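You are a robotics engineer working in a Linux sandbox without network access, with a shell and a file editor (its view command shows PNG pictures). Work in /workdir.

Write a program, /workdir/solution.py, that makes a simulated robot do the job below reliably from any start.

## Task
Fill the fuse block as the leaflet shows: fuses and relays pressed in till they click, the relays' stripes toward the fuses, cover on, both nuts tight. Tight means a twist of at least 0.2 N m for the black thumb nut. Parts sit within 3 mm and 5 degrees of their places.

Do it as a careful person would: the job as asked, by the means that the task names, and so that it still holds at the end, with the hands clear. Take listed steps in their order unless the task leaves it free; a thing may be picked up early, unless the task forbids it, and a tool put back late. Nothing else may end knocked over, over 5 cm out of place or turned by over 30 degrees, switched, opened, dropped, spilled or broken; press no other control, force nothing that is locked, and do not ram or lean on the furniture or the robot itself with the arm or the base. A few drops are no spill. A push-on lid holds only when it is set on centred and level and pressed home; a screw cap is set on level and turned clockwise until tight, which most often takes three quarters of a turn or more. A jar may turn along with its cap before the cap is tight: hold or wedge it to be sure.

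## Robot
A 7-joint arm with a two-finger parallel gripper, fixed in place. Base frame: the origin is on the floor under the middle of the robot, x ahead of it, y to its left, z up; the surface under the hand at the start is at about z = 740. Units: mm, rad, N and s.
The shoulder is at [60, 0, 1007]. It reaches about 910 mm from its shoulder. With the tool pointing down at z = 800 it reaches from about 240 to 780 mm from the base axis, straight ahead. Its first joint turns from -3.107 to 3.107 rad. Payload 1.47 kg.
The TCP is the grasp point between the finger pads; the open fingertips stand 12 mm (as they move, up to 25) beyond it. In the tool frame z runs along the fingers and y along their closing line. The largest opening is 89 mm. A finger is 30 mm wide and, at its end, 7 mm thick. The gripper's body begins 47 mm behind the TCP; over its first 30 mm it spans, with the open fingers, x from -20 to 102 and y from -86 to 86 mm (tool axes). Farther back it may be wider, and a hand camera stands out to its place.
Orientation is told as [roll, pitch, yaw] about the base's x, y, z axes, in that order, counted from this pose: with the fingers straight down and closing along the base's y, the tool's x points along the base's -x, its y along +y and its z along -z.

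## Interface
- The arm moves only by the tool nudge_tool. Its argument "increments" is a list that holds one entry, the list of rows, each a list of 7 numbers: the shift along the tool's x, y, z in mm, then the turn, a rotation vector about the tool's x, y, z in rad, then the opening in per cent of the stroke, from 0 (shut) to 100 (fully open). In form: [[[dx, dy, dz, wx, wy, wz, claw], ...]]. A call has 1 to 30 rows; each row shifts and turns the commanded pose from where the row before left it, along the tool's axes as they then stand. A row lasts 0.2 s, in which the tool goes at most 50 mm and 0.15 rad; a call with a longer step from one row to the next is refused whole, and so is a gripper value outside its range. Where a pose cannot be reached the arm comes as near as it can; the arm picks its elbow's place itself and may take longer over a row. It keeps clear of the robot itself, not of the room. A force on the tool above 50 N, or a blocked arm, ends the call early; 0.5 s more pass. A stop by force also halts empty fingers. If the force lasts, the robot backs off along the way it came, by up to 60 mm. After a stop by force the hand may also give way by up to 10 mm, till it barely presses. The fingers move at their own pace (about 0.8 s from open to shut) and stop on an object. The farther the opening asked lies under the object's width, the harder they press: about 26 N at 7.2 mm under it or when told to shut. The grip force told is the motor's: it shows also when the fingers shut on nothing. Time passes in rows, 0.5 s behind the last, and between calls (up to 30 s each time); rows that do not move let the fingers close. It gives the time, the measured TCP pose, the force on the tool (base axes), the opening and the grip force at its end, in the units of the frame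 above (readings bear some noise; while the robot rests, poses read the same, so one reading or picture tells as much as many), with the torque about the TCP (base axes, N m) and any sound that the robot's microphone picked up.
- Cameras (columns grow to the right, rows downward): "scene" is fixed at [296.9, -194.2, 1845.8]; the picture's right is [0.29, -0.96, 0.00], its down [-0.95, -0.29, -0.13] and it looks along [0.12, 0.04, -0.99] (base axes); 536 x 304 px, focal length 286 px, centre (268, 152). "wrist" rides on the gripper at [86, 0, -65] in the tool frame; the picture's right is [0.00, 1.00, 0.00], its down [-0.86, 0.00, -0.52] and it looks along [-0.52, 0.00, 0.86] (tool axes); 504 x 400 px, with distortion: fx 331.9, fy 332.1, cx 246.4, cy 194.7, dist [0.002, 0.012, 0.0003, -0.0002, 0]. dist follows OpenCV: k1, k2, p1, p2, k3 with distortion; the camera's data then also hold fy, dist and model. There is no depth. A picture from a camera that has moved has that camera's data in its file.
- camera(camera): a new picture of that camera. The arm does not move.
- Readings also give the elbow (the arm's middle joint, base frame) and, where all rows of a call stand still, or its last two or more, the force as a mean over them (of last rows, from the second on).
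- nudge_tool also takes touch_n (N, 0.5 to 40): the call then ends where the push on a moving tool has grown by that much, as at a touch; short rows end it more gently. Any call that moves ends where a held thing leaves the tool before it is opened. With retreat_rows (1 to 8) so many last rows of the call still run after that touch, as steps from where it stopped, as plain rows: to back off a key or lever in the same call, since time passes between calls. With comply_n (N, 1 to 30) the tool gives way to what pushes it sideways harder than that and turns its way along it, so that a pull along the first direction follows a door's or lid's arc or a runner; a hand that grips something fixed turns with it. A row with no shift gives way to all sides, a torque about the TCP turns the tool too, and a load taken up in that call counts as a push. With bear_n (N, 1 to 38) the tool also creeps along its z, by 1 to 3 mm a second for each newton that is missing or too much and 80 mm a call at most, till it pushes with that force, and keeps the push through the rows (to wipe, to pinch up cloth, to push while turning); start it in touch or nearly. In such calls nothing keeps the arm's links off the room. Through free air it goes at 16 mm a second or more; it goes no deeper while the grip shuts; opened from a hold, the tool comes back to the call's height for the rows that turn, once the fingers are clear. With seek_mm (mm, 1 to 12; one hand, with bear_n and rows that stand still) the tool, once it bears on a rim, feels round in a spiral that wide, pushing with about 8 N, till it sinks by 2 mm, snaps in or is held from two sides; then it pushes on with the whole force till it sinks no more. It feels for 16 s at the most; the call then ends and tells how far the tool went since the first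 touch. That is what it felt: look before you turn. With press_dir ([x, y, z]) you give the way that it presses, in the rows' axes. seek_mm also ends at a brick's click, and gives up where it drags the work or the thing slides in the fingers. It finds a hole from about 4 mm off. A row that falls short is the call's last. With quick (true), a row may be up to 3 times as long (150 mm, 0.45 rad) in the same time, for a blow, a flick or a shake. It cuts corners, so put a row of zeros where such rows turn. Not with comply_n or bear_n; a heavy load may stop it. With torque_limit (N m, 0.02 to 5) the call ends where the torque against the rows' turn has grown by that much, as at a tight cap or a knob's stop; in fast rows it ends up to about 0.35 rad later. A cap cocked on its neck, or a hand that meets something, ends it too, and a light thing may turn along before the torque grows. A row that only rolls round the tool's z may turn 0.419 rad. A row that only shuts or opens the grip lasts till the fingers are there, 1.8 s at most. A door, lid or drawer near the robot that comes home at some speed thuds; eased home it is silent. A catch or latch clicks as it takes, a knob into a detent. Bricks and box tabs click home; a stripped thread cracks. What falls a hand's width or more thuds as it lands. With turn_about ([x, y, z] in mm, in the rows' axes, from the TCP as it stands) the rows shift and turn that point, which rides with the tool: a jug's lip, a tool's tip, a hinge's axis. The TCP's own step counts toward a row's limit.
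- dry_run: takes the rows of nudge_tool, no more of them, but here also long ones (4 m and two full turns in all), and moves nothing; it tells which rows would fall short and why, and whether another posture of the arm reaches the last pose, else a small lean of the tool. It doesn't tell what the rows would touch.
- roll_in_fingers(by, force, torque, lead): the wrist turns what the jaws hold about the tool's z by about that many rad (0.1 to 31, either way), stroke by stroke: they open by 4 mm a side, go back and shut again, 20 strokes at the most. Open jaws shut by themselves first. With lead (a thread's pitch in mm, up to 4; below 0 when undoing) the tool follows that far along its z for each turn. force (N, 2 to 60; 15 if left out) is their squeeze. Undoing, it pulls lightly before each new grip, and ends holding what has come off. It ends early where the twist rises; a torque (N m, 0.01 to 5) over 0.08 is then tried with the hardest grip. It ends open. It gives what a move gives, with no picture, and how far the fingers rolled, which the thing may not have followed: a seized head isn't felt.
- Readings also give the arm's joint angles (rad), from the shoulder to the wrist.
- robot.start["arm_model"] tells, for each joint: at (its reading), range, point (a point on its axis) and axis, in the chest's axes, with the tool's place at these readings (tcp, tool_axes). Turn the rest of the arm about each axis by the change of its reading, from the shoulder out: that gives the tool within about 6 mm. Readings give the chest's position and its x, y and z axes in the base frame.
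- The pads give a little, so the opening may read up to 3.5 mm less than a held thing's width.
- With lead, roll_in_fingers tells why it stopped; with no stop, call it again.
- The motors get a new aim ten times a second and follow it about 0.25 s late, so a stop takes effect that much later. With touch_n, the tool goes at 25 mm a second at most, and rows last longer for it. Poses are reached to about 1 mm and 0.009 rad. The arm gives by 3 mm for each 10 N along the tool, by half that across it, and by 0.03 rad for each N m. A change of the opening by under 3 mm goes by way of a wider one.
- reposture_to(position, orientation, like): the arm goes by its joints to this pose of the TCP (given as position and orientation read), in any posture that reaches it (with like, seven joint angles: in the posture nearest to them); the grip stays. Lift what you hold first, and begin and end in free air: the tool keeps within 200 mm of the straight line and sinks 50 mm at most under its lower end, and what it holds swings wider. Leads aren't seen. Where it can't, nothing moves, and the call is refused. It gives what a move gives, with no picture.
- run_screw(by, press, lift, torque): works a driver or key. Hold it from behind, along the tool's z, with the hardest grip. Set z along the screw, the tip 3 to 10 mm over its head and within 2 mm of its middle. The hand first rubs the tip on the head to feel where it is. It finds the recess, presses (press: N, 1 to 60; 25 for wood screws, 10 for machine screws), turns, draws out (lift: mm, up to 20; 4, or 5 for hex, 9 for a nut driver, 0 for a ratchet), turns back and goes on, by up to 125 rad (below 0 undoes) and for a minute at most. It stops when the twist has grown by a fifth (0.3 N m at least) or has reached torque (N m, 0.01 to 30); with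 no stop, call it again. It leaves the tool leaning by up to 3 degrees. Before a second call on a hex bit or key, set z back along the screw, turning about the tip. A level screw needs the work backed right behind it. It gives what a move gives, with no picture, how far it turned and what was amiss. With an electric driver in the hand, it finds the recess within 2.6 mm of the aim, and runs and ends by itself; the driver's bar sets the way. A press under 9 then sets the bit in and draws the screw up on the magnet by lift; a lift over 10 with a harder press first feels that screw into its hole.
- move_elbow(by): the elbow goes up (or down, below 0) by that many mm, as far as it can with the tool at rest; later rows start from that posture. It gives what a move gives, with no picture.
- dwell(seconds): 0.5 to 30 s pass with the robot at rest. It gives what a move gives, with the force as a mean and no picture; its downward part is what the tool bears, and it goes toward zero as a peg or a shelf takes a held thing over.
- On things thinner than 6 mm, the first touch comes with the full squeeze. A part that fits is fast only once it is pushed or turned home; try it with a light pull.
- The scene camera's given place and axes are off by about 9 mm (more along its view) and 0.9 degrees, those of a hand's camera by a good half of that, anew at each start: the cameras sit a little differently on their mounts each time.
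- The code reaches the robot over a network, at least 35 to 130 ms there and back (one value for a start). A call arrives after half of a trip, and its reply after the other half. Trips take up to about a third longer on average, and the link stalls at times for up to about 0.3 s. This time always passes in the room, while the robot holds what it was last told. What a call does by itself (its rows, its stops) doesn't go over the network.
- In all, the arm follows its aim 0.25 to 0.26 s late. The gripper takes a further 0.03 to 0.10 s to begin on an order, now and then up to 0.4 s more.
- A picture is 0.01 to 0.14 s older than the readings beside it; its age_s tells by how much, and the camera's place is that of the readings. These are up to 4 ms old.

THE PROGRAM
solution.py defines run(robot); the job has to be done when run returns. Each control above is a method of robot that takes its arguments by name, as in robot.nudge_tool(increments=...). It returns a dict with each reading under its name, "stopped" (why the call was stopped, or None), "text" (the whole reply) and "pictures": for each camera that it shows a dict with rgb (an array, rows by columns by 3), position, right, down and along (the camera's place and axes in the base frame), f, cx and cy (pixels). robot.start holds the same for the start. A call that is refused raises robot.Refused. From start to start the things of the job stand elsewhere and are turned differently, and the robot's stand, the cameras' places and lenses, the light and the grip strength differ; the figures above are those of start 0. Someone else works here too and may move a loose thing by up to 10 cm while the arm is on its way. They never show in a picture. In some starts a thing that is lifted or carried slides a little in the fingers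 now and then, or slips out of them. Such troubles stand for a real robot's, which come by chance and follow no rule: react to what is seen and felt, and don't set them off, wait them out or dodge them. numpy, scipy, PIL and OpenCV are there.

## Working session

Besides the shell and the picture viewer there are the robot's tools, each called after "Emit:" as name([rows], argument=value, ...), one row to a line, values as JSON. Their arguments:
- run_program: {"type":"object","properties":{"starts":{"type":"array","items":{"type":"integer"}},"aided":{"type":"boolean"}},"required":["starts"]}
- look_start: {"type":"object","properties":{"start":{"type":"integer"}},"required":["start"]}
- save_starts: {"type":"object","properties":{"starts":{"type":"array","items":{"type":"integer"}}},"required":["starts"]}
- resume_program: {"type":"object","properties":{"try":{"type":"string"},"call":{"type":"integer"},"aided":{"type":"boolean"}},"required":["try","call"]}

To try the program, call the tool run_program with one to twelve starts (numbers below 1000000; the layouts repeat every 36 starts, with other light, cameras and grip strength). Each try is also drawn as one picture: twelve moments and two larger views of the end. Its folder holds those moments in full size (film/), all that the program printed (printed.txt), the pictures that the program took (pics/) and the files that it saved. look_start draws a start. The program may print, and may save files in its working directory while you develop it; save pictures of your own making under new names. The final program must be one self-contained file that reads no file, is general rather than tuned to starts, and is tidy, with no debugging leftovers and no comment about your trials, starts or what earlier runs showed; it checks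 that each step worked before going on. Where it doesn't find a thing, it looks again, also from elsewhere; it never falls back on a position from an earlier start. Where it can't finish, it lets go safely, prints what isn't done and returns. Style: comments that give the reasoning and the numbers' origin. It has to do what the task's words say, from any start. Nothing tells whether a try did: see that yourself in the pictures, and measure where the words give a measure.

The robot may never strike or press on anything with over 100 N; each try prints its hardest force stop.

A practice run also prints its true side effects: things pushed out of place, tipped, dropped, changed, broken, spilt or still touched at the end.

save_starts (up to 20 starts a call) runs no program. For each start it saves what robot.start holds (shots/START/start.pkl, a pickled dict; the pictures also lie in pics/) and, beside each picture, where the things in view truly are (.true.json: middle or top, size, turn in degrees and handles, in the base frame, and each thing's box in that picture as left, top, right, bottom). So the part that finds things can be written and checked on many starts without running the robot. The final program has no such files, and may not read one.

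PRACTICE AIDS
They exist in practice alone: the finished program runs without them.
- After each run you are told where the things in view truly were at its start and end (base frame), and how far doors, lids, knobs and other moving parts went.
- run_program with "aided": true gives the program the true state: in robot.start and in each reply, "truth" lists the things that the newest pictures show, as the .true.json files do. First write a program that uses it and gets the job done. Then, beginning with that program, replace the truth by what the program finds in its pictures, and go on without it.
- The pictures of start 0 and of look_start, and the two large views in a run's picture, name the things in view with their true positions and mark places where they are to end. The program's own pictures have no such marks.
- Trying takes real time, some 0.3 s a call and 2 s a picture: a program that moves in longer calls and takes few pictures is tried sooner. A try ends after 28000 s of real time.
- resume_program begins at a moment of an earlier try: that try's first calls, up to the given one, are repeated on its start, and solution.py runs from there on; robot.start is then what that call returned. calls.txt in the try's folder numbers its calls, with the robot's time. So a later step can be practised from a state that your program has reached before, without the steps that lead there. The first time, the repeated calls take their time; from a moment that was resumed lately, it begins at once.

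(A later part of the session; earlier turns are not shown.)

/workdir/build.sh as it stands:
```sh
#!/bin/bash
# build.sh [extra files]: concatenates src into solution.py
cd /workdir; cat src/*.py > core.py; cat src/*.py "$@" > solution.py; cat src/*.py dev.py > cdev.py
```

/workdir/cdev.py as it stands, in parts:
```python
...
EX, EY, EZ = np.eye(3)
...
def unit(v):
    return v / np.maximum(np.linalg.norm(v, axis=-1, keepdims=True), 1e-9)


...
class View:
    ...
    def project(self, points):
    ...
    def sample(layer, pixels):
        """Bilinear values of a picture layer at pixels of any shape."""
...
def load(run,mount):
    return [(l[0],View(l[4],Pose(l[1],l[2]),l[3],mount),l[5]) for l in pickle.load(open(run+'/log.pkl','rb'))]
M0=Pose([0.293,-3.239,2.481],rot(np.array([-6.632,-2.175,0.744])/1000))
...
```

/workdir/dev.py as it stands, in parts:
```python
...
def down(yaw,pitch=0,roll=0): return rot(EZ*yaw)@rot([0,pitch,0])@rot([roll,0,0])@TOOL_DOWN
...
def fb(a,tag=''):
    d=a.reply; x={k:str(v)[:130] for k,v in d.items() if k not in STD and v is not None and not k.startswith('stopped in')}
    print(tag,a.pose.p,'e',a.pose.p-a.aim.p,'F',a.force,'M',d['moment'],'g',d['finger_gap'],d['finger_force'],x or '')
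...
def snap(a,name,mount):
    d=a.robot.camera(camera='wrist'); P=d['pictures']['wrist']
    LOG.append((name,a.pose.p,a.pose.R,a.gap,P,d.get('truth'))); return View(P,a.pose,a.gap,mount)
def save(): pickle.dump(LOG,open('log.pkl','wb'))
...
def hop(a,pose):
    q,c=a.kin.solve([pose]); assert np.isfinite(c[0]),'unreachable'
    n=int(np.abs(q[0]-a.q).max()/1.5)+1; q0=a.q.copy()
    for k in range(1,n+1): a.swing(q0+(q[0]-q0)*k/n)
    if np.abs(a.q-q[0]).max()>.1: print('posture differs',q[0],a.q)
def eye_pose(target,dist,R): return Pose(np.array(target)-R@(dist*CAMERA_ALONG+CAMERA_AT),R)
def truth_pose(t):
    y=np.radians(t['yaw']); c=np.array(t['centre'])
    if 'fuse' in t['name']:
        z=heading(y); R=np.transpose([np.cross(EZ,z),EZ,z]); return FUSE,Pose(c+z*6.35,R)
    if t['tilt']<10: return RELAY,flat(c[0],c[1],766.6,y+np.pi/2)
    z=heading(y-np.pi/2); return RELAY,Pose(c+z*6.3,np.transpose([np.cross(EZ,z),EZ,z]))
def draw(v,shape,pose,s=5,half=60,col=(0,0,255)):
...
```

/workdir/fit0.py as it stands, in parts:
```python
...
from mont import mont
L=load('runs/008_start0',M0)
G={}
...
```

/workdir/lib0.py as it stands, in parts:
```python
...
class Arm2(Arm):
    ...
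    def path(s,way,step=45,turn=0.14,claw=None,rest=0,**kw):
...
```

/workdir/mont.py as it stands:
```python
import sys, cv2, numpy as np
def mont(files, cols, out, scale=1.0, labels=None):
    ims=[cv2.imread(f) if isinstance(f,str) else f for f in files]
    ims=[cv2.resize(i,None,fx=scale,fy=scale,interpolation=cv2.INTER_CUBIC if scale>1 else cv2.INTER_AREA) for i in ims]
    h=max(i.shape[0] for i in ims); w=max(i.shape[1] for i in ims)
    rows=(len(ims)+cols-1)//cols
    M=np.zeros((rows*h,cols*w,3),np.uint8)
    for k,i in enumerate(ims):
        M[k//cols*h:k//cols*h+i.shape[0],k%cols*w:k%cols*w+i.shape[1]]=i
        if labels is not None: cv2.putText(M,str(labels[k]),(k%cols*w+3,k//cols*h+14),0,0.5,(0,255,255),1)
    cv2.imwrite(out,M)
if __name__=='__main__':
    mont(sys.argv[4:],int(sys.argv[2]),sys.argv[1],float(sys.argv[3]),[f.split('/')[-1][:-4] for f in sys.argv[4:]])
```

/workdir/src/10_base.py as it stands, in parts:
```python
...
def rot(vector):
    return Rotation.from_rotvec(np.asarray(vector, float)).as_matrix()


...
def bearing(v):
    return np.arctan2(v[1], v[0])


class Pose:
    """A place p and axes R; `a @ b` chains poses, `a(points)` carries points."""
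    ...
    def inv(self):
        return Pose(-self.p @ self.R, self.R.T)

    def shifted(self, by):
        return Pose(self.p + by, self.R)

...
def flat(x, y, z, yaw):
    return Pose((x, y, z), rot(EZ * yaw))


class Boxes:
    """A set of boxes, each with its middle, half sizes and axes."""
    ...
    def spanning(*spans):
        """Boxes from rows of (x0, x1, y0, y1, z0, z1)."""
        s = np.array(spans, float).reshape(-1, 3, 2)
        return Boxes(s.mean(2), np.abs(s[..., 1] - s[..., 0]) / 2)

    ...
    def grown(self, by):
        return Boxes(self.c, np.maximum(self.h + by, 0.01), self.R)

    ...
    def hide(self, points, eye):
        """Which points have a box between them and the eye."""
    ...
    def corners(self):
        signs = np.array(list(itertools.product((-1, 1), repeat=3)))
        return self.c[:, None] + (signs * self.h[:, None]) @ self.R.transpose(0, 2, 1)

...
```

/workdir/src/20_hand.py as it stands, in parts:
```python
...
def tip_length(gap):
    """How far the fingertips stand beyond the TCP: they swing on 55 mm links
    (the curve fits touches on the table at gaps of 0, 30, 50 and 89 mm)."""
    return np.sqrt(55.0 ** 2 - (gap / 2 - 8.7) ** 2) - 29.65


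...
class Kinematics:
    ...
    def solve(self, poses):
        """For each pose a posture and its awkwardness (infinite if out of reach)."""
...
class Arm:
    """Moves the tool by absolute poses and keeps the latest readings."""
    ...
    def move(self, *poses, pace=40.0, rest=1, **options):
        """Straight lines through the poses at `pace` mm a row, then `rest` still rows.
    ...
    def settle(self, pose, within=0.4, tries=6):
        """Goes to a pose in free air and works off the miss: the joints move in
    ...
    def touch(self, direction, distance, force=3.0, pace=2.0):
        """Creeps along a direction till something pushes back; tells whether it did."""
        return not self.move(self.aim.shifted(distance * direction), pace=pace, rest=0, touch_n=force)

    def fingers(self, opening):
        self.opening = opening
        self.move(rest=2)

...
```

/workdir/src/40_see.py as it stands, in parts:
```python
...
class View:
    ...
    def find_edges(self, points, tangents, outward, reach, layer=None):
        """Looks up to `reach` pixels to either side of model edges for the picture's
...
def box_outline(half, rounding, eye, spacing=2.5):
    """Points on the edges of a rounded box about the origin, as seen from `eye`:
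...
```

View /workdir/tmp/a.png

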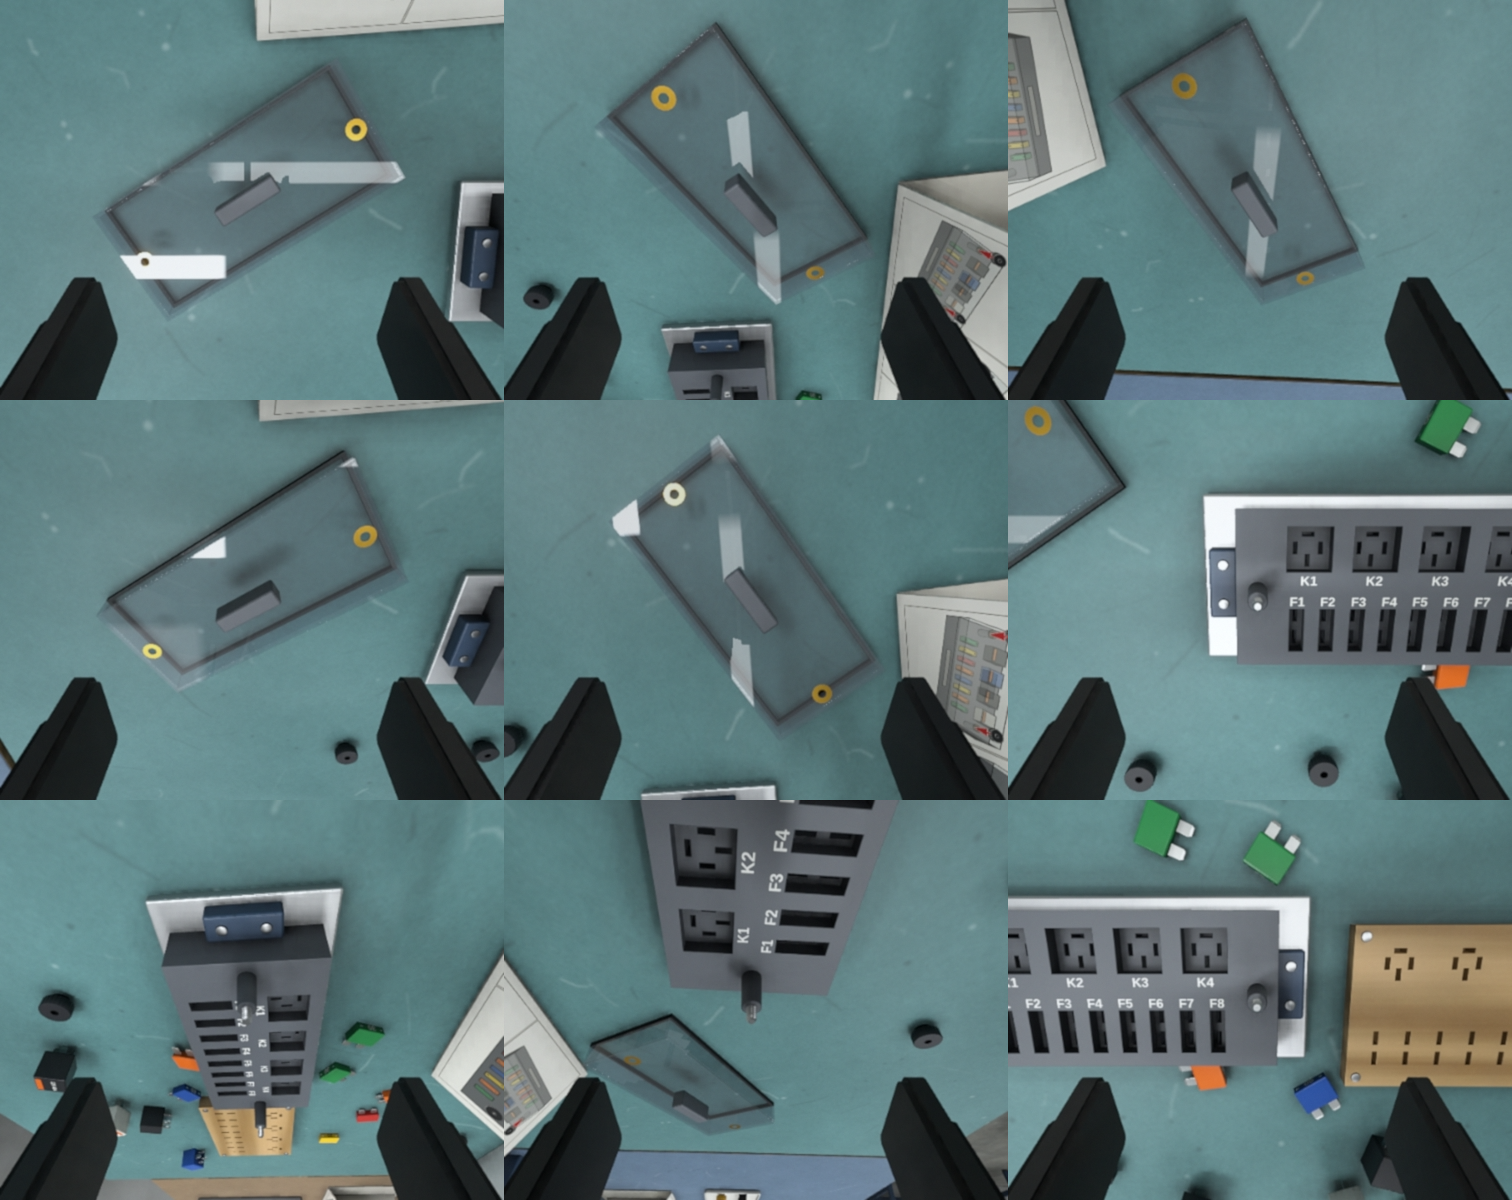

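View /workdir/start0/pics/000_wrist.png

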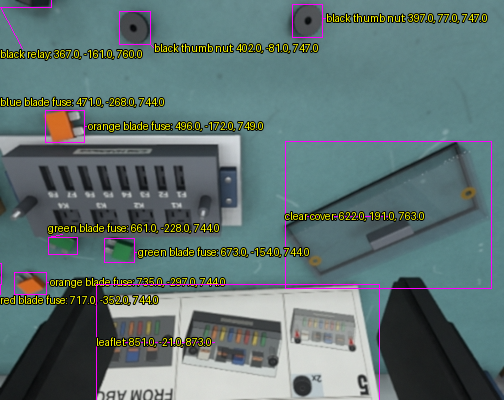

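```bash
cd /workdir && cat > tmp/v.py <<'E'
import sys; sys.path.insert(0,'/workdir')
from cdev import *
from mont import mont
L=load('runs/008_start0',M0)
C=[v for n,v,_ in L if n=='cover']; S=[v for n,v,_ in L if n=='stud']; N=[v for n,v,_ in L if isinstance(n,dict) and 'nut' in n['name']]
def tri(obs):
    f=lambda x: np.concatenate([v.project(x)-u for v,u in obs])
    s=least_squares(f,[570,0,780.]); return s.x,np.abs(s.fun).max()
print(tri([(C[0],(356,129.5)),(C[1],(815-504,273)),(C[2],(1305-1008,278)),(C[3],(365,536-400)),(C[4],(822-504,293.5))]))
print(tri([(C[0],(356,129.5)),(C[1],(815-504,273)),(C[3],(365,536-400)),(C[4],(822-504,293.5)),(C[2],(1184.5-1008,86))]))
print(tri([(C[0],(145,261)),(C[1],(663.5-504,98)),(C[3],(152,251)),(C[4],(674-504,94)),(C[2],(1305-1008,278))]))
def crop(v,p,s=8,half=30):
    c=v.project(np.array(p,float)); M=np.array([[s,0,-s*(c[0]-half)],[0,s,-s*(c[1]-half)]],float)
    return cv2.warpAffine(v.rgb[...,::-1],M,(2*half*s,2*half*s),flags=cv2.INTER_CUBIC),M
def side(v,p,w=40,h=50,s=6):
    # rectify on the vertical plane through p facing the eye
    d=unit((v.eye-p)*[1,1,0]); r=np.cross(EZ,d)
    a,b=np.meshgrid(np.arange(-w*s,w*s)/s,-np.arange(-h*s,h*s)/s)
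    im=v.sample(v.rgb[...,::-1].copy(),v.project(np.array(p)+a[...,None]*r+b[...,None]*EZ))
    im=np.clip((im/255.)**.6*255,0,255).astype(np.uint8).copy()
    for z in range(-h,h,10): cv2.line(im,(0,(h-z)*s),(25,(h-z)*s),(0,0,255)); cv2.putText(im,str(int(p[2]+z)),(28,(h-z)*s+4),0,.4,(0,0,255))
    for x in range(-w,w,5): cv2.line(im,((x+w)*s,0),((x+w)*s,12+10*(x==0)),(0,0,255))
    return im
ims=[side(S[k],np.array([570.7,-23.05,810]),25,40,7) for k in (1,2)]+[side(S[k],np.array([570.7,-215.05,810]),25,40,7) for k in (4,5)]
mont(ims,4,'tmp/a.png')
mont([crop(v,[402,-81,750],6,35)[0] for v in N]+[crop(v,[622,191,790],4,52)[0][:420,:420] for v in C[:4]],4,'tmp/b.png')
E
python3 tmp/v.py
```

```text
(array([655.06, 150.13, 829.27]), np.float64(104.75924320580467))
(array([673.34, 110.76, 769.2 ]), np.float64(0.5823205636178272))
(array([571.53, 272.67, 768.92]), np.float64(0.3755585485256461))
```

View /workdir/tmp/a.png

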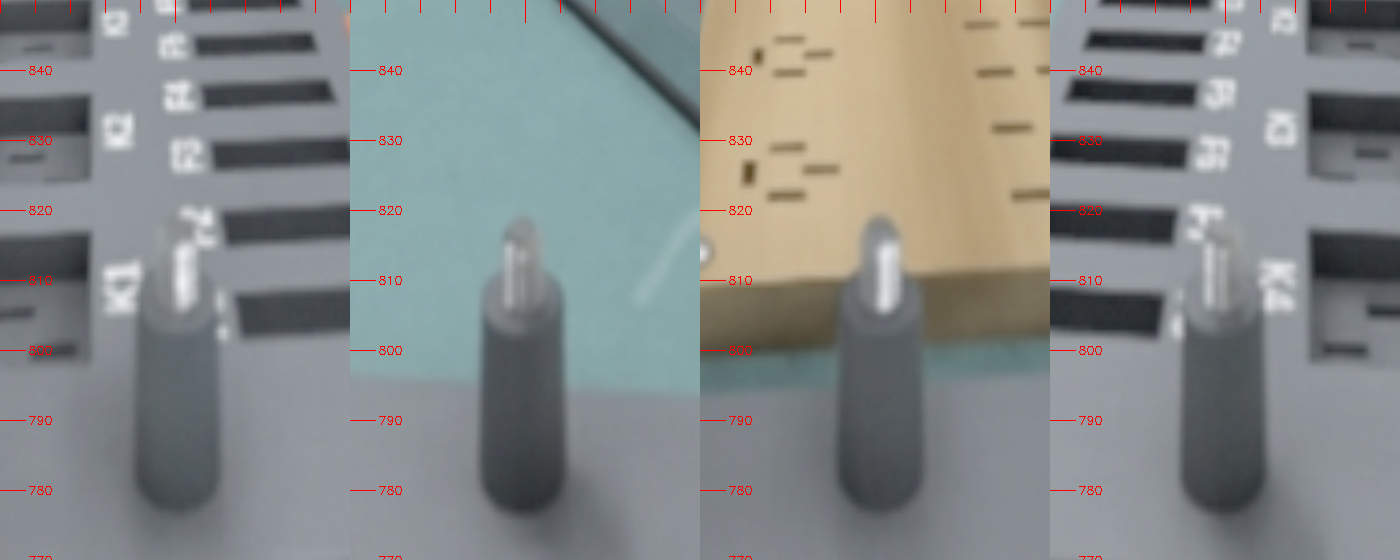

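View /workdir/tmp/b.png

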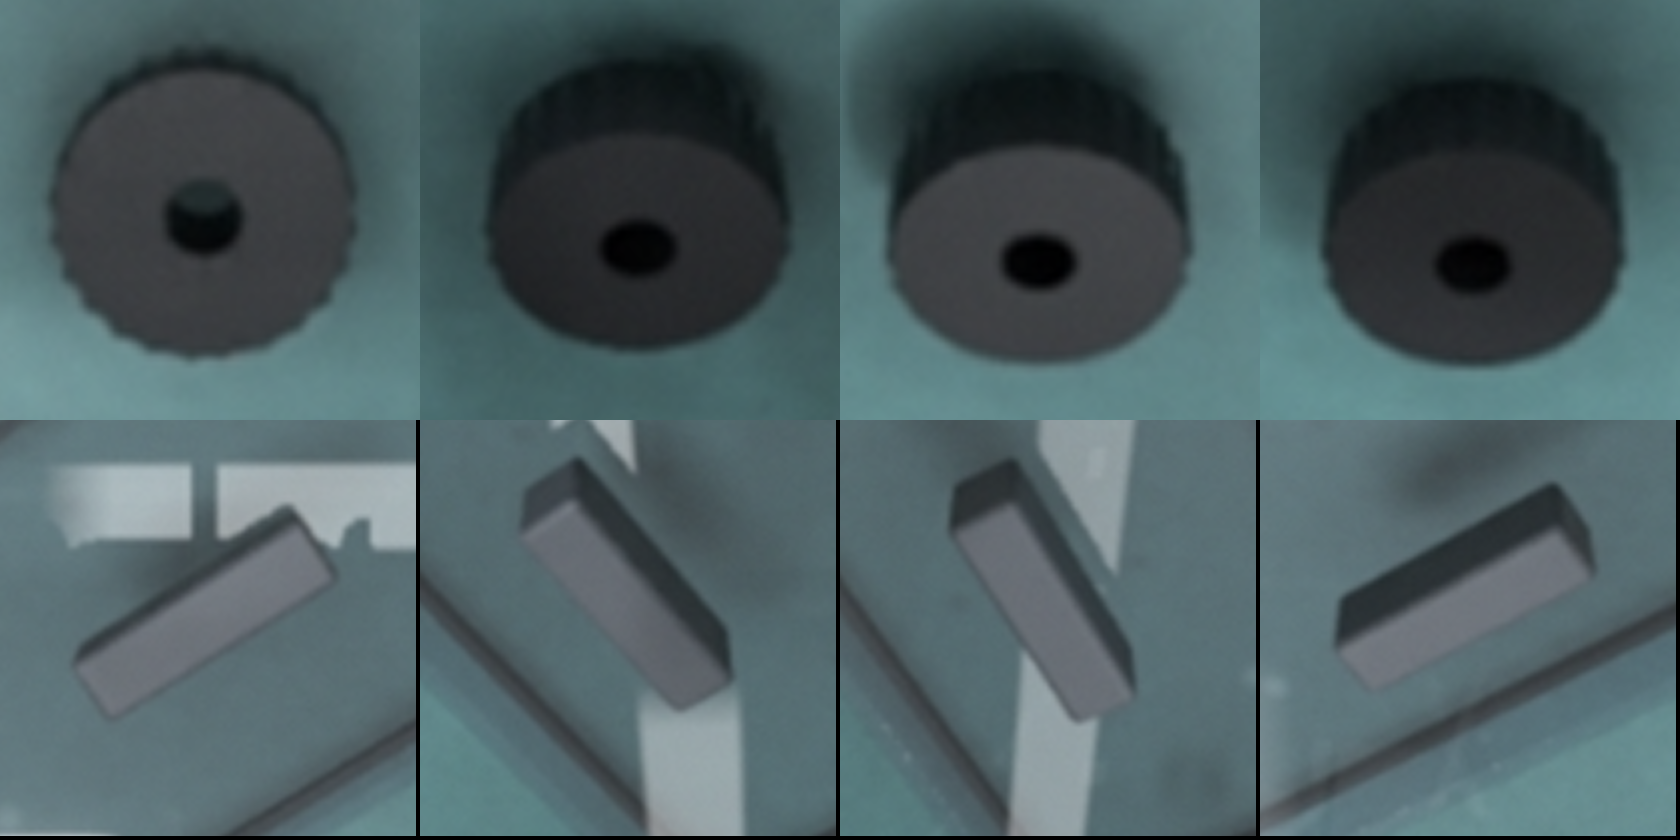

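```bash
cd /workdir
cat > src/30_shapes.py <<'E'
# ---------------------------------------------------------------- the things (sizes measured in rectified pictures)

class Shape:
    """A part: a body with rounded edges about the origin, metal legs along -z."""

    def __init__(self, name, half, rounding, legs):
        self.name, self.half, self.rounding = name, np.array(half), rounding
        self.body = Boxes([(0, 0, 0)], [half])
        self.legs = legs
        self.boxes = self.body + legs
        self.foot = -self.boxes.corners()[..., 2].min()  # from the body's middle to the legs' ends


FUSE = Shape("fuse", (14.6, 4.5, 11.0), 1.0,
             Boxes.spanning((4.4, 12.4, -0.8, 0.8, -23.0, -11), (-12.4, -4.4, -0.8, 0.8, -23.0, -11)))
RELAY = Shape("relay", (14, 14, 14.2), 1.0,
              Boxes.spanning((8.2, 9.8, -3.15, 3.15, -26.6, -14), (-11.2, -4.9, -0.8, 0.8, -26.6, -14),
                             (-3.15, 3.15, 7.6, 9.2, -26.6, -14), (-3.15, 3.15, -9.2, -7.6, -26.6, -14)))
HANDLE = Shape("handle", (25, 6, 9), 1.0, Boxes())


E
cat >> dev.py <<'E'
def fit(sh,pose,vs,sig,reaches=(6,4,2.5,2)):
    prior=pose; sig=np.array(sig,float)
    x=np.zeros(6); sc=np.array([1,1,1,.05,.05,.05])
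    mk=lambda x: prior@Pose(x[:3],rot(x[3:]*.05))
    for reach in reaches:
        obs=[]
        for v in vs:
            P,T,O,rim=box_outline(sh.half,sh.rounding,pose.inv()(v.eye),2.)
            W=pose(P); u,n,s=v.find_edges(W,T@pose.R.T,O@pose.R.T,reach)
            ok=(s>10)&~v.fingers.grown(.3).hide(W,v.eye)
            obs.append((v,P[ok],u[ok],n[ok],rim[ok]))
        f=lambda x: np.concatenate([((v.project(mk(x)(P))-u)*n).sum(1)*np.where(r,1,.5) for v,P,u,n,r in obs]+[x/sig])
        s=least_squares(f,x,loss='soft_l1',f_scale=.4); x=s.x; pose=mk(x)
    return pose,x,np.median(np.abs(s.fun))
def look(a,p,dirs=((0,.3),(1.3,-.15),(-1.3,-.15)),dist=175,name='look'):
    vs=[]
    for yaw,pit in dirs:
        try: hop(a,eye_pose(p,dist,down(np.pi+yaw+bearing(np.array(p)-a.kin.shoulder),pit)))
        except AssertionError: continue
        a.move(rest=2); vs.append(snap(a,name,M0))
    return vs
def near_truth(robot,xy): return min(robot.start['truth'],key=lambda t:np.hypot(t['centre'][0]-xy[0],t['centre'][1]-xy[1]))
def say(a,tag): fb(a,tag); print('     ',a.reply['text'][-330:].replace('\n',' | ')) if VERB else 0
VERB=0
E
cat > exp.py <<'E'
def run(robot):
    a=Arm(robot)
    hop(a,Pose([450,-100,1050],down(np.pi)))
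    for xy,k,off in (((367,-161),0,(0,0)),((374,-296),3,(1.2,-1.0))):
        sh,pose=truth_pose(near_truth(robot,xy))
        a.fingers(89)
        vs=look(a,pose.p)
        pose,x,e=fit(sh,pose,vs,[5,5,.3,.01,.01,5]); print('fit',pose.p,x,e)
        goal=flat(570.7+27,-119.05+63-42*k,771.8+14.2,0)
        best=None
        for s in (1,-1):
            G=Pose([0,0,14.2-11+tip_length(28)],down(s*np.pi/2))
            q,c=a.kin.solve([pose@G,goal@G])
            if best is None or c.sum()<best[0]: best=(c.sum(),G)
        G=best[1]; T=pose@G
        a.fingers(44)
        hop(a,T.shifted(40*EZ)); a.settle(T); a.fingers(0); fb(a,'grip')
        T=a.pose; held=T.inv()@pose
        a.move(a.aim.shifted(80*EZ),rest=3)
        v=snap(a,'held',M0)
        held.p[1]=0
        p2,x,e=fit(sh,a.pose@held,[v],[.2,3,.5,1,.05,.05]); print('held',held.p,x,e)
        cv2.imwrite(f'held{k}.png',draw(v,sh,p2,4,80))
        held=a.pose.inv()@p2
        T=goal.shifted(np.array([*off,0]))@held.inv()
        hop(a,T.shifted(50*EZ)); a.settle(T.shifted(25*EZ)); fb(a,'above'); snap(a,'above',M0)
        a.settle(T.shifted(15*EZ)); fb(a,'near'); print('home tcp',T.p)
        a.touch(-EZ,18,4); fb(a,'touch'); print(a.reply['text'])
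        if k==0:
            for i in range(6):
                if not a.move(a.aim.shifted(-2*EZ),rest=2,pace=1): break
                fb(a,'push')
                if a.force[2]>24: break
        else:
            a.move(rest=3,bear_n=20,seek_mm=4); fb(a,'seek'); print(a.reply['text'])
        snap(a,'in',M0)
        a.fingers(40); a.move(a.aim.shifted(50*EZ),rest=2); snap(a,'after',M0)
    save()
E
./build.sh dev.py exp.py
```

```text
(no output)
```

Emit:
run_program(starts=[0], aided=true)

```text
start 0: the program ran to its end; ended at 88 s after 73 calls; force stops 0; side effects: none; picture: runs/009_start0/film.png
truly, at the start (base frame, mm): clear cover middle [622.0, 191.0, 763.0], turned -58.0 degrees; black relay middle [367.0, -161.0, 760.0], turned -112.0 degrees; blue relay middle [440.0, -515.0, 754.0], turned -49.0 degrees; black relay middle [421.0, -327.0, 754.0], turned -92.0 degrees; white relay middle [374.0, -296.0, 760.0], turned 109.0 degrees; green blade fuse middle [673.0, -154.0, 744.0], turned 65.0 degrees; yellow blade fuse middle [350.0, -357.0, 744.0], turned 171.0 degrees; red blade fuse middle [717.0, -352.0, 744.0], turned -82.0 degrees; orange blade fuse middle [735.0, -297.0, 744.0], turned 24.0 degrees; blue blade fuse middle [471.0, -268.0, 744.0], turned 32.0 degrees; yellow blade fuse middle [673.0, -454.0, 744.0], turned 86.0 degrees; orange blade fuse middle [496.0, -172.0, 749.0], turned 0.0 degrees; green blade fuse middle [661.0, -228.0, 744.0], turned 147.0 degrees; black thumb nut middle [402.0, -81.0, 747.0], turned -126.0 degrees; black thumb nut middle [397.0, 77.0, 747.0], turned -104.0 degrees; leaflet middle [851.0, -21.0, 873.0], turned -87.0 degrees
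truly, at the end (base frame, mm): clear cover middle [622.0, 191.0, 763.0], turned -58.0 degrees; black relay middle [597.0, -57.0, 786.0], turned -90.0 degrees; blue relay middle [440.0, -515.0, 754.0], turned -49.0 degrees; black relay middle [421.0, -327.0, 754.0], turned -92.0 degrees; white relay middle [597.0, -183.0, 786.0], turned -90.0 degrees; green blade fuse middle [673.0, -154.0, 744.0], turned 65.0 degrees; yellow blade fuse middle [350.0, -357.0, 744.0], turned 171.0 degrees; red blade fuse middle [717.0, -352.0, 744.0], turned -82.0 degrees; orange blade fuse middle [735.0, -297.0, 744.0], turned 24.0 degrees; blue blade fuse middle [471.0, -268.0, 744.0], turned 32.0 degrees; yellow blade fuse middle [673.0, -454.0, 744.0], turned 86.0 degrees; orange blade fuse middle [496.0, -172.0, 749.0], turned 0.0 degrees; green blade fuse middle [661.0, -228.0, 744.0], turned 147.0 degrees; black thumb nut middle [397.0, 77.0, 747.0], turned -104.0 degrees; leaflet middle [851.0, -21.0, 873.0], turned -87.0 degrees
[-6.67 -1.   10.85] M [-0.05, 0.39, -0.03] g 28.2 25.5 
push [597.8 -56.9 820.7] e [-0.2 -0.1  7.1] F [-8.17 -1.01 14.35] M [-0.02, 0.45, 0.02] g 28.2 26.0 
posture differs [-0.85  0.1   0.    2.28  0.19  0.83  1.07] [-0.75  0.1  -0.1   2.28  0.2   0.83  1.07]
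fit [ 374.02 -295.14  766.95] [-0.3  -0.81  0.35  0.   -0.    0.13] 0.35172812770868894
grip [ 373.8 -294.8  794.9] e [-0.22  0.34 -0.34] F [-0.02  0.15 -0.01] M [-0.01, -0.01, 0.02] g 28.1 26.1 
held [ 0.39  0.   27.95] [-0.48 -0.09  0.05  0.31 -0.14 -0.03] 0.306374379926522
above [ 599.6 -182.6  839. ] e [0.05 0.32 0.1 ] F [ 0.5  1.6 -0.7] M [-0.05, -0.03, -0.01] g 28.1 26.2 
near [ 599.7 -183.2  828.5] e [ 0.15 -0.28 -0.4 ] F [-0.2  0.6 -0.8] M [-0.02, -0.02, 0.03] g 28.1 26.3 
home tcp [ 599.55 -182.92  813.9 ]
touch [ 599.7 -183.3  827.4] e [0. 0. 0.] F [-0.1  0.2  1. ] M [0.02, 0.02, 0.0] g 28.1 26.1 {'stopped': "stopped in row 4: the force on the tool changed by as much as was asked; the commanded pose now lies on the row's line, as far alo"}
t: 78.0
position: [599.7, -183.3, 827.4]
orientation: [-0.003, -0.016, -1.573]
wrist_force: [-0.1, 0.2, 1.0]
moment: [0.02, 0.02, 0.0]
finger_gap: 28.1
finger_force: 26.1
joint angles: [-0.332, 0.49, 0.01, 1.798, -0.03, 0.853, -1.871]
elbow: [233.2, -59.8, 1242.3]
joints allow a turn about the tool's z of: [5.585, -1.745]
chest position: [0.1, -0.0, 1007.0]
chest axes: [[1.0, 0.0, 0.0], [0.0, 1.0, 0.0], [0.0, 0.0, 1.0]]
stopped in row 4: the force on the tool changed by as much as was asked; the commanded pose now lies on the row's line, as far along as the tool got
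seek [ 597.6 -183.   819.9] e [0. 0. 0.] F [-0.85 -0.37  8.  ] M [0.09, 0.0, 0.0] g 28.1 26.0 {'stopped': 'stopped in row 3: it sank and bears again, or is held from two sides; the commanded pose is now the measured one', 'the tool went since the first touch': '[-1.9, 0.4, -7.5]'}
t: 85.1
position: [597.6, -183.0, 819.9]
orientation: [-0.007, 0.005, -1.571]
wrist_force: [-0.9, 0.3, 0.3]
mean force: [-0.85, -0.37, 8.0]
moment: [0.09, 0.0, 0.0]
finger_gap: 28.1
finger_force: 26.0
joint angles: [-0.351, 0.503, 0.024, 1.799, -0.014, 0.848, -1.89]
elbow: [234.3, -63.9, 1234.5]
joints allow a turn about the tool's z of: [5.585, -1.745]
the tool went since the first touch: [-1.9, 0.4, -7.5]
chest position: [0.1, -0.0, 1007.0]
chest axes: [[1.0, 0.0, 0.0], [0.0, 1.0, 0.0], [0.0, 0.0, 1.0]]
stopped in row 3: it sank and bears again, or is held from two sides; the commanded pose is now the measured one
```

```bash
cd /workdir && head -22 runs/009_start0/printed.txt | cut -c1-200; ls runs/009_start0 runs/009_start0/film; cat > tmp/v.py <<'E'
import sys; sys.path.insert(0,'/workdir')
from cdev import *
from mont import mont
L=load('runs/009_start0',M0)
mont([v.rgb[...,::-1] for n,v,_ in L if n in('above','in','after')]+['runs/009_start0/held0.png'],4,'tmp/a.png')
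E
python3 tmp/v.py
```

```text
fit [ 367.65 -160.07  767.11] [ 0.26  1.1   0.51 -0.    0.    0.25] 0.24209662382313907
grip [ 367.7 -160.3  795.4] e [ 0.05 -0.23 -0.  ] F [ 0.02 -0.12  0.05] M [0.01, -0.01, -0.06] g 28.2 25.9 
held [-0.28  0.   28.29] [ 0.02 -0.    0.04 -0.27  0.    0.  ] 0.10684787906954693
above [597.5 -56.4 839.5] e [-0.23  0.22  0.25] F [ 0.9  0.2 -0.2] M [0.01, 0.0, 0.02] g 28.2 25.8 
near [597.6 -56.7 828.8] e [-0.13 -0.08 -0.45] F [-0.3  0.2 -0.8] M [0.0, 0.0, 0.01] g 28.2 26.0 
home tcp [597.73 -56.62 814.25]
touch [598.  -56.8 825.6] e [0. 0. 0.] F [0.2 0.1 0.7] M [0.02, 0.01, 0.01] g 28.2 26.3 {'stopped': "stopped in row 4: the force on the tool changed by as much as was asked; the commanded pose now lie
t: 32.0
position: [598.0, -56.8, 825.6]
orientation: [0.003, -0.012, 1.569]
wrist_force: [0.2, 0.1, 0.7]
moment: [0.02, 0.01, 0.01]
finger_gap: 28.2
finger_force: 26.3
joint angles: [-0.094, 0.412, -0.016, 1.925, 0.026, 0.81, 1.445]
elbow: [224.0, -18.3, 1254.5]
joints allow a turn about the tool's z of: [2.269, -5.061]
chest position: [0.1, -0.0, 1007.0]
chest axes: [[1.0, 0.0, 0.0], [0.0, 1.0, 0.0], [0.0, 0.0, 1.0]]
stopped in row 4: the force on the tool changed by as much as was asked; the commanded pose now lies on the row's line, as far along as the tool got
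push [597.9 -56.8 825.4] e [-0.1  0.   1.8] F [-2.58  0.28  3.63] M [-0.08, 0.04, -0.03] g 28.2 26.5 
push [597.5 -57.1 823. ] e [-0.5 -0.3  1.4] F [-3.18 -0.24  3.69] M [-0.04, 0.21, 0.01] g 28.2 26.5 
runs/009_start0:
calls.txt
film
film.png
held0.png
held3.png
log.pkl
pics
printed.txt
solution.py

runs/009_start0/film:
00_0s.png
01_5s.png
02_17s.png
03_23s.png
04_29s.png
05_40s.png
06_47s.png
07_59s.png
08_66s.png
09_71s.png
10_85s.png
11_88s.png
```

View /workdir/tmp/a.png

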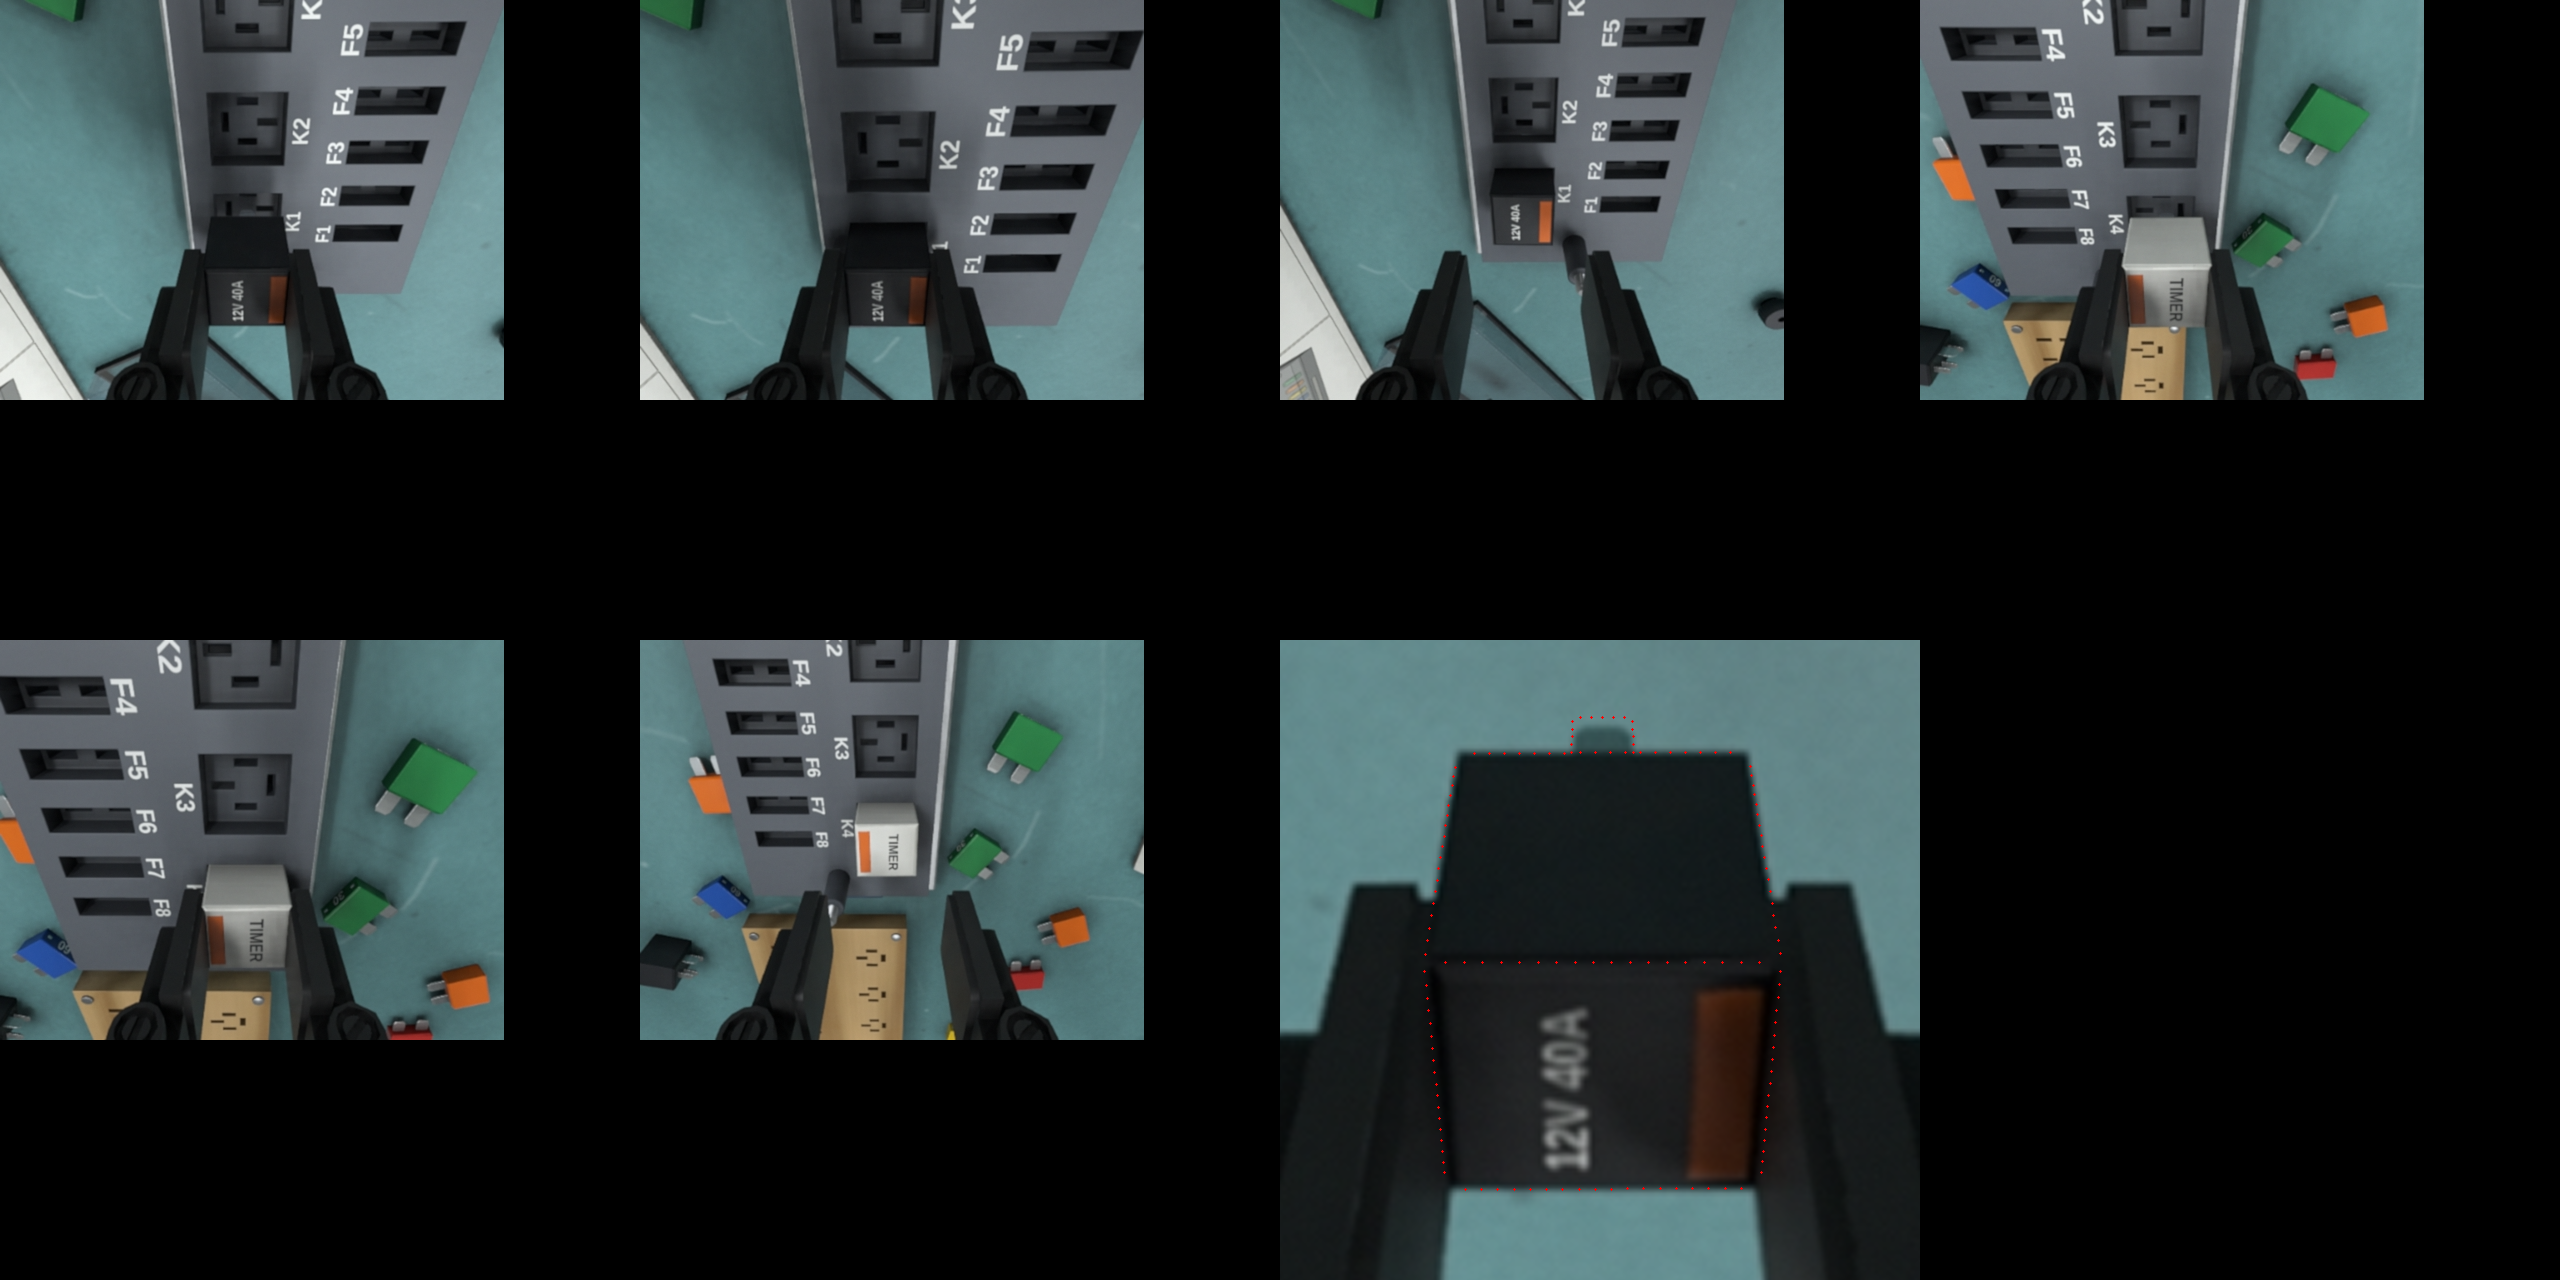

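```bash
cd /workdir && tail -3 runs/009_start0/calls.txt; sed -n 22,28p runs/009_start0/printed.txt | cut -c1-150; cat > exp.py <<'E'
def run(robot):
    a=Arm(robot)
    a.fingers(0)
    for k in (3,0):
        T=flat(570.7+27,-119.05+63-42*k,807+24.4,0)@Pose(R=down(-np.pi/2))
        a.move(T.shifted(35*EZ)); a.settle(T.shifted(4*EZ))
        if k==3:
          a.touch(-EZ,10,3); fb(a,'touch')
          for i in range(16):
            if not a.move(a.aim.shifted(-1.5*EZ),rest=2,pace=1): fb(a,'stop'); break
            fb(a,'push')
            if a.force[2]>44: break
        else:
          a.touch(-EZ,30,40,pace=1.5); fb(a,'touch40'); print(a.reply['text'][-300:])
          a.move(rest=2); fb(a,'rest')
        a.move(T.shifted(35*EZ),rest=2); snap(a,'after',M0)
    save()
E
./build.sh dev.py exp.py
```

```text
71 86.3 s nudge_tool
72 87.7 s nudge_tool
73 87.8 s camera
push [597.5 -57.1 823. ] e [-0.5 -0.3  1.4] F [-3.18 -0.24  3.69] M [-0.04, 0.21, 0.01] g 28.2 26.5 
push [597.6 -57.1 822.7] e [-0.4 -0.3  3.1] F [-4.33 -0.17  6.54] M [-0.03, 0.24, -0.01] g 28.2 25.7 
push [597.6 -57.1 822.3] e [-0.4 -0.3  4.7] F [-5.66 -0.98  9.21] M [-0.09, 0.41, 0.01] g 28.2 26.3 
push [597.8 -57.1 821.5] e [-0.2 -0.3  5.9] F [-6.67 -1.   10.85] M [-0.05, 0.39, -0.03] g 28.2 25.5 
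push [597.8 -56.9 820.7] e [-0.2 -0.1  7.1] F [-8.17 -1.01 14.35] M [-0.02, 0.45, 0.02] g 28.2 26.0 
posture differs [-0.85  0.1   0.    2.28  0.19  0.83  1.07] [-0.75  0.1  -0.1   2.28  0.2   0.83  1.07]
fit [ 374.02 -295.14  766.95] [-0.3  -0.81  0.35  0.   -0.    0.13] 0.35172812770868894
```

Emit:
resume_program(try="009_start0", call=73)

```text
start 0: the program ran to its end; ended at 128 s after 30 calls; force stops 0; side effects: none; picture: runs/010_start0/film.png
truly, at the start (base frame, mm): clear cover middle [622.0, 191.0, 763.0], turned -58.0 degrees; black relay middle [367.0, -161.0, 760.0], turned -112.0 degrees; blue relay middle [440.0, -515.0, 754.0], turned -49.0 degrees; black relay middle [421.0, -327.0, 754.0], turned -92.0 degrees; white relay middle [374.0, -296.0, 760.0], turned 109.0 degrees; green blade fuse middle [673.0, -154.0, 744.0], turned 65.0 degrees; yellow blade fuse middle [350.0, -357.0, 744.0], turned 171.0 degrees; red blade fuse middle [717.0, -352.0, 744.0], turned -82.0 degrees; orange blade fuse middle [735.0, -297.0, 744.0], turned 24.0 degrees; blue blade fuse middle [471.0, -268.0, 744.0], turned 32.0 degrees; yellow blade fuse middle [673.0, -454.0, 744.0], turned 86.0 degrees; orange blade fuse middle [496.0, -172.0, 749.0], turned 0.0 degrees; green blade fuse middle [661.0, -228.0, 744.0], turned 147.0 degrees; black thumb nut middle [402.0, -81.0, 747.0], turned -126.0 degrees; black thumb nut middle [397.0, 77.0, 747.0], turned -104.0 degrees; leaflet middle [851.0, -21.0, 873.0], turned -87.0 degrees
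truly, at the end (base frame, mm): clear cover middle [622.0, 191.0, 763.0], turned -58.0 degrees; black relay middle [597.0, -57.0, 782.0], turned -90.0 degrees; blue relay middle [440.0, -515.0, 754.0], turned -49.0 degrees; black relay middle [421.0, -327.0, 754.0], turned -92.0 degrees; white relay middle [597.0, -183.0, 782.0], turned -90.0 degrees; green blade fuse middle [673.0, -154.0, 744.0], turned 65.0 degrees; yellow blade fuse middle [350.0, -357.0, 744.0], turned 171.0 degrees; red blade fuse middle [717.0, -352.0, 744.0], turned -82.0 degrees; orange blade fuse middle [735.0, -297.0, 744.0], turned 24.0 degrees; blue blade fuse middle [471.0, -268.0, 744.0], turned 32.0 degrees; yellow blade fuse middle [673.0, -454.0, 744.0], turned 86.0 degrees; orange blade fuse middle [496.0, -172.0, 749.0], turned 0.0 degrees; green blade fuse middle [661.0, -228.0, 744.0], turned 147.0 degrees; black thumb nut middle [402.0, -81.0, 747.0], turned -126.0 degrees; leaflet middle [851.0, -21.0, 873.0], turned -87.0 degrees
 M [0.0, -0.01, -0.01] g 0.0 21.1 {'stopped': "stopped in row 5: the force on the tool changed by as much as was asked; the commanded pose now lies on the row's line, as far alo"}
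push [ 598.7 -181.7  830.6] e [ 0.2 -0.3  1.5] F [-0.36  0.06  1.91] M [0.0, 0.03, 0.02] g 0.0 20.9 
push [ 598.8 -181.7  830.5] e [ 0.3 -0.3  2.9] F [-1.47  0.46  5.95] M [-0.01, 0.09, -0.03] g 0.0 21.1 
push [ 598.9 -181.7  830.5] e [ 0.4 -0.3  4.4] F [-2.39  0.88  7.75] M [0.02, 0.09, -0.04] g 0.0 21.3 
push [ 598.9 -181.7  830.5] e [ 0.4 -0.3  5.9] F [-2.74  0.12  8.83] M [0.02, 0.08, 0.04] g 0.0 21.0 
push [ 598.9 -181.7  830.5] e [ 0.4 -0.3  7.4] F [-3.42  0.35 10.31] M [0.02, 0.13, -0.03] g 0.0 20.3 
push [ 598.9 -181.8  830.6] e [ 0.4 -0.4  9. ] F [-3.91  0.56 11.99] M [0.04, 0.15, -0.02] g 0.0 20.9 
push [ 599.1 -181.8  830.5] e [ 0.6 -0.4 10.4] F [-5.87  1.13 15.42] M [0.03, 0.19, -0.01] g 0.0 21.4 
push [ 599.  -181.9  830.4] e [ 0.5 -0.5 11.8] F [-6.1   1.38 17.82] M [0.04, 0.21, -0.05] g 0.0 21.0 
push [ 599.1 -181.9  830.1] e [ 0.6 -0.5 13. ] F [-6.67  1.84 19.45] M [0.13, 0.21, -0.02] g 0.0 21.0 
push [ 598.9 -182.   826.9] e [ 0.4 -0.6 11.3] F [-8.2   2.13 19.56] M [0.1, 0.25, -0.02] g 0.0 20.6 {'heard': 'snap'}
push [ 598.9 -182.   826.8] e [ 0.4 -0.6 12.7] F [-7.86  2.05 18.96] M [0.14, 0.27, -0.03] g 0.0 20.8 
push [ 598.9 -182.1  826.8] e [ 0.4 -0.7 14.2] F [-8.57  2.03 20.7 ] M [0.1, 0.28, -0.03] g 0.0 20.8 
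push [ 598.8 -182.1  826.8] e [ 0.3 -0.7 15.7] F [-9.47  2.74 23.46] M [0.11, 0.31, -0.03] g 0.0 21.3 
push [ 599.  -182.2  826.7] e [ 0.5 -0.8 17.1] F [-12.15   3.88  26.16] M [0.17, 0.41, 0.0] g 0.0 21.2 
push [ 598.9 -182.1  826.7] e [ 0.4 -0.7 18.6] F [-11.75   4.07  28.69] M [0.17, 0.4, -0.01] g 0.0 20.3 
push [ 598.9 -182.1  826.7] e [ 0.4 -0.7 20.1] F [-12.55   3.85  30.4 ] M [0.19, 0.41, -0.06] g 0.0 20.2 
touch40 [598.8 -56.4 826.8] e [0. 0. 0.] F [-1.7 -0.1  4.3] M [0.03, 0.11, -0.01] g 0.0 20.8 {'stopped': "stopped in row 20: the force on the tool changed by as much as was asked; the commanded pose now lies on the row's line, as far al", 'heard': 'snap'}
he tool's z of: [5.411, -1.92]
chest position: [-0.2, -0.1, 1007.0]
chest axes: [[1.0, 0.0, 0.0002], [0.0, 1.0, 0.0], [-0.0002, 0.0, 1.0]]
heard: snap
stopped in row 20: the force on the tool changed by as much as was asked; the commanded pose now lies on the row's line, as far along as the tool got
rest [598.5 -56.3 826.8] e [-0.3  0.1  0. ] F [0.6  0.45 2.49] M [0.01, -0.04, 0.0] g 0.0 20.9
```

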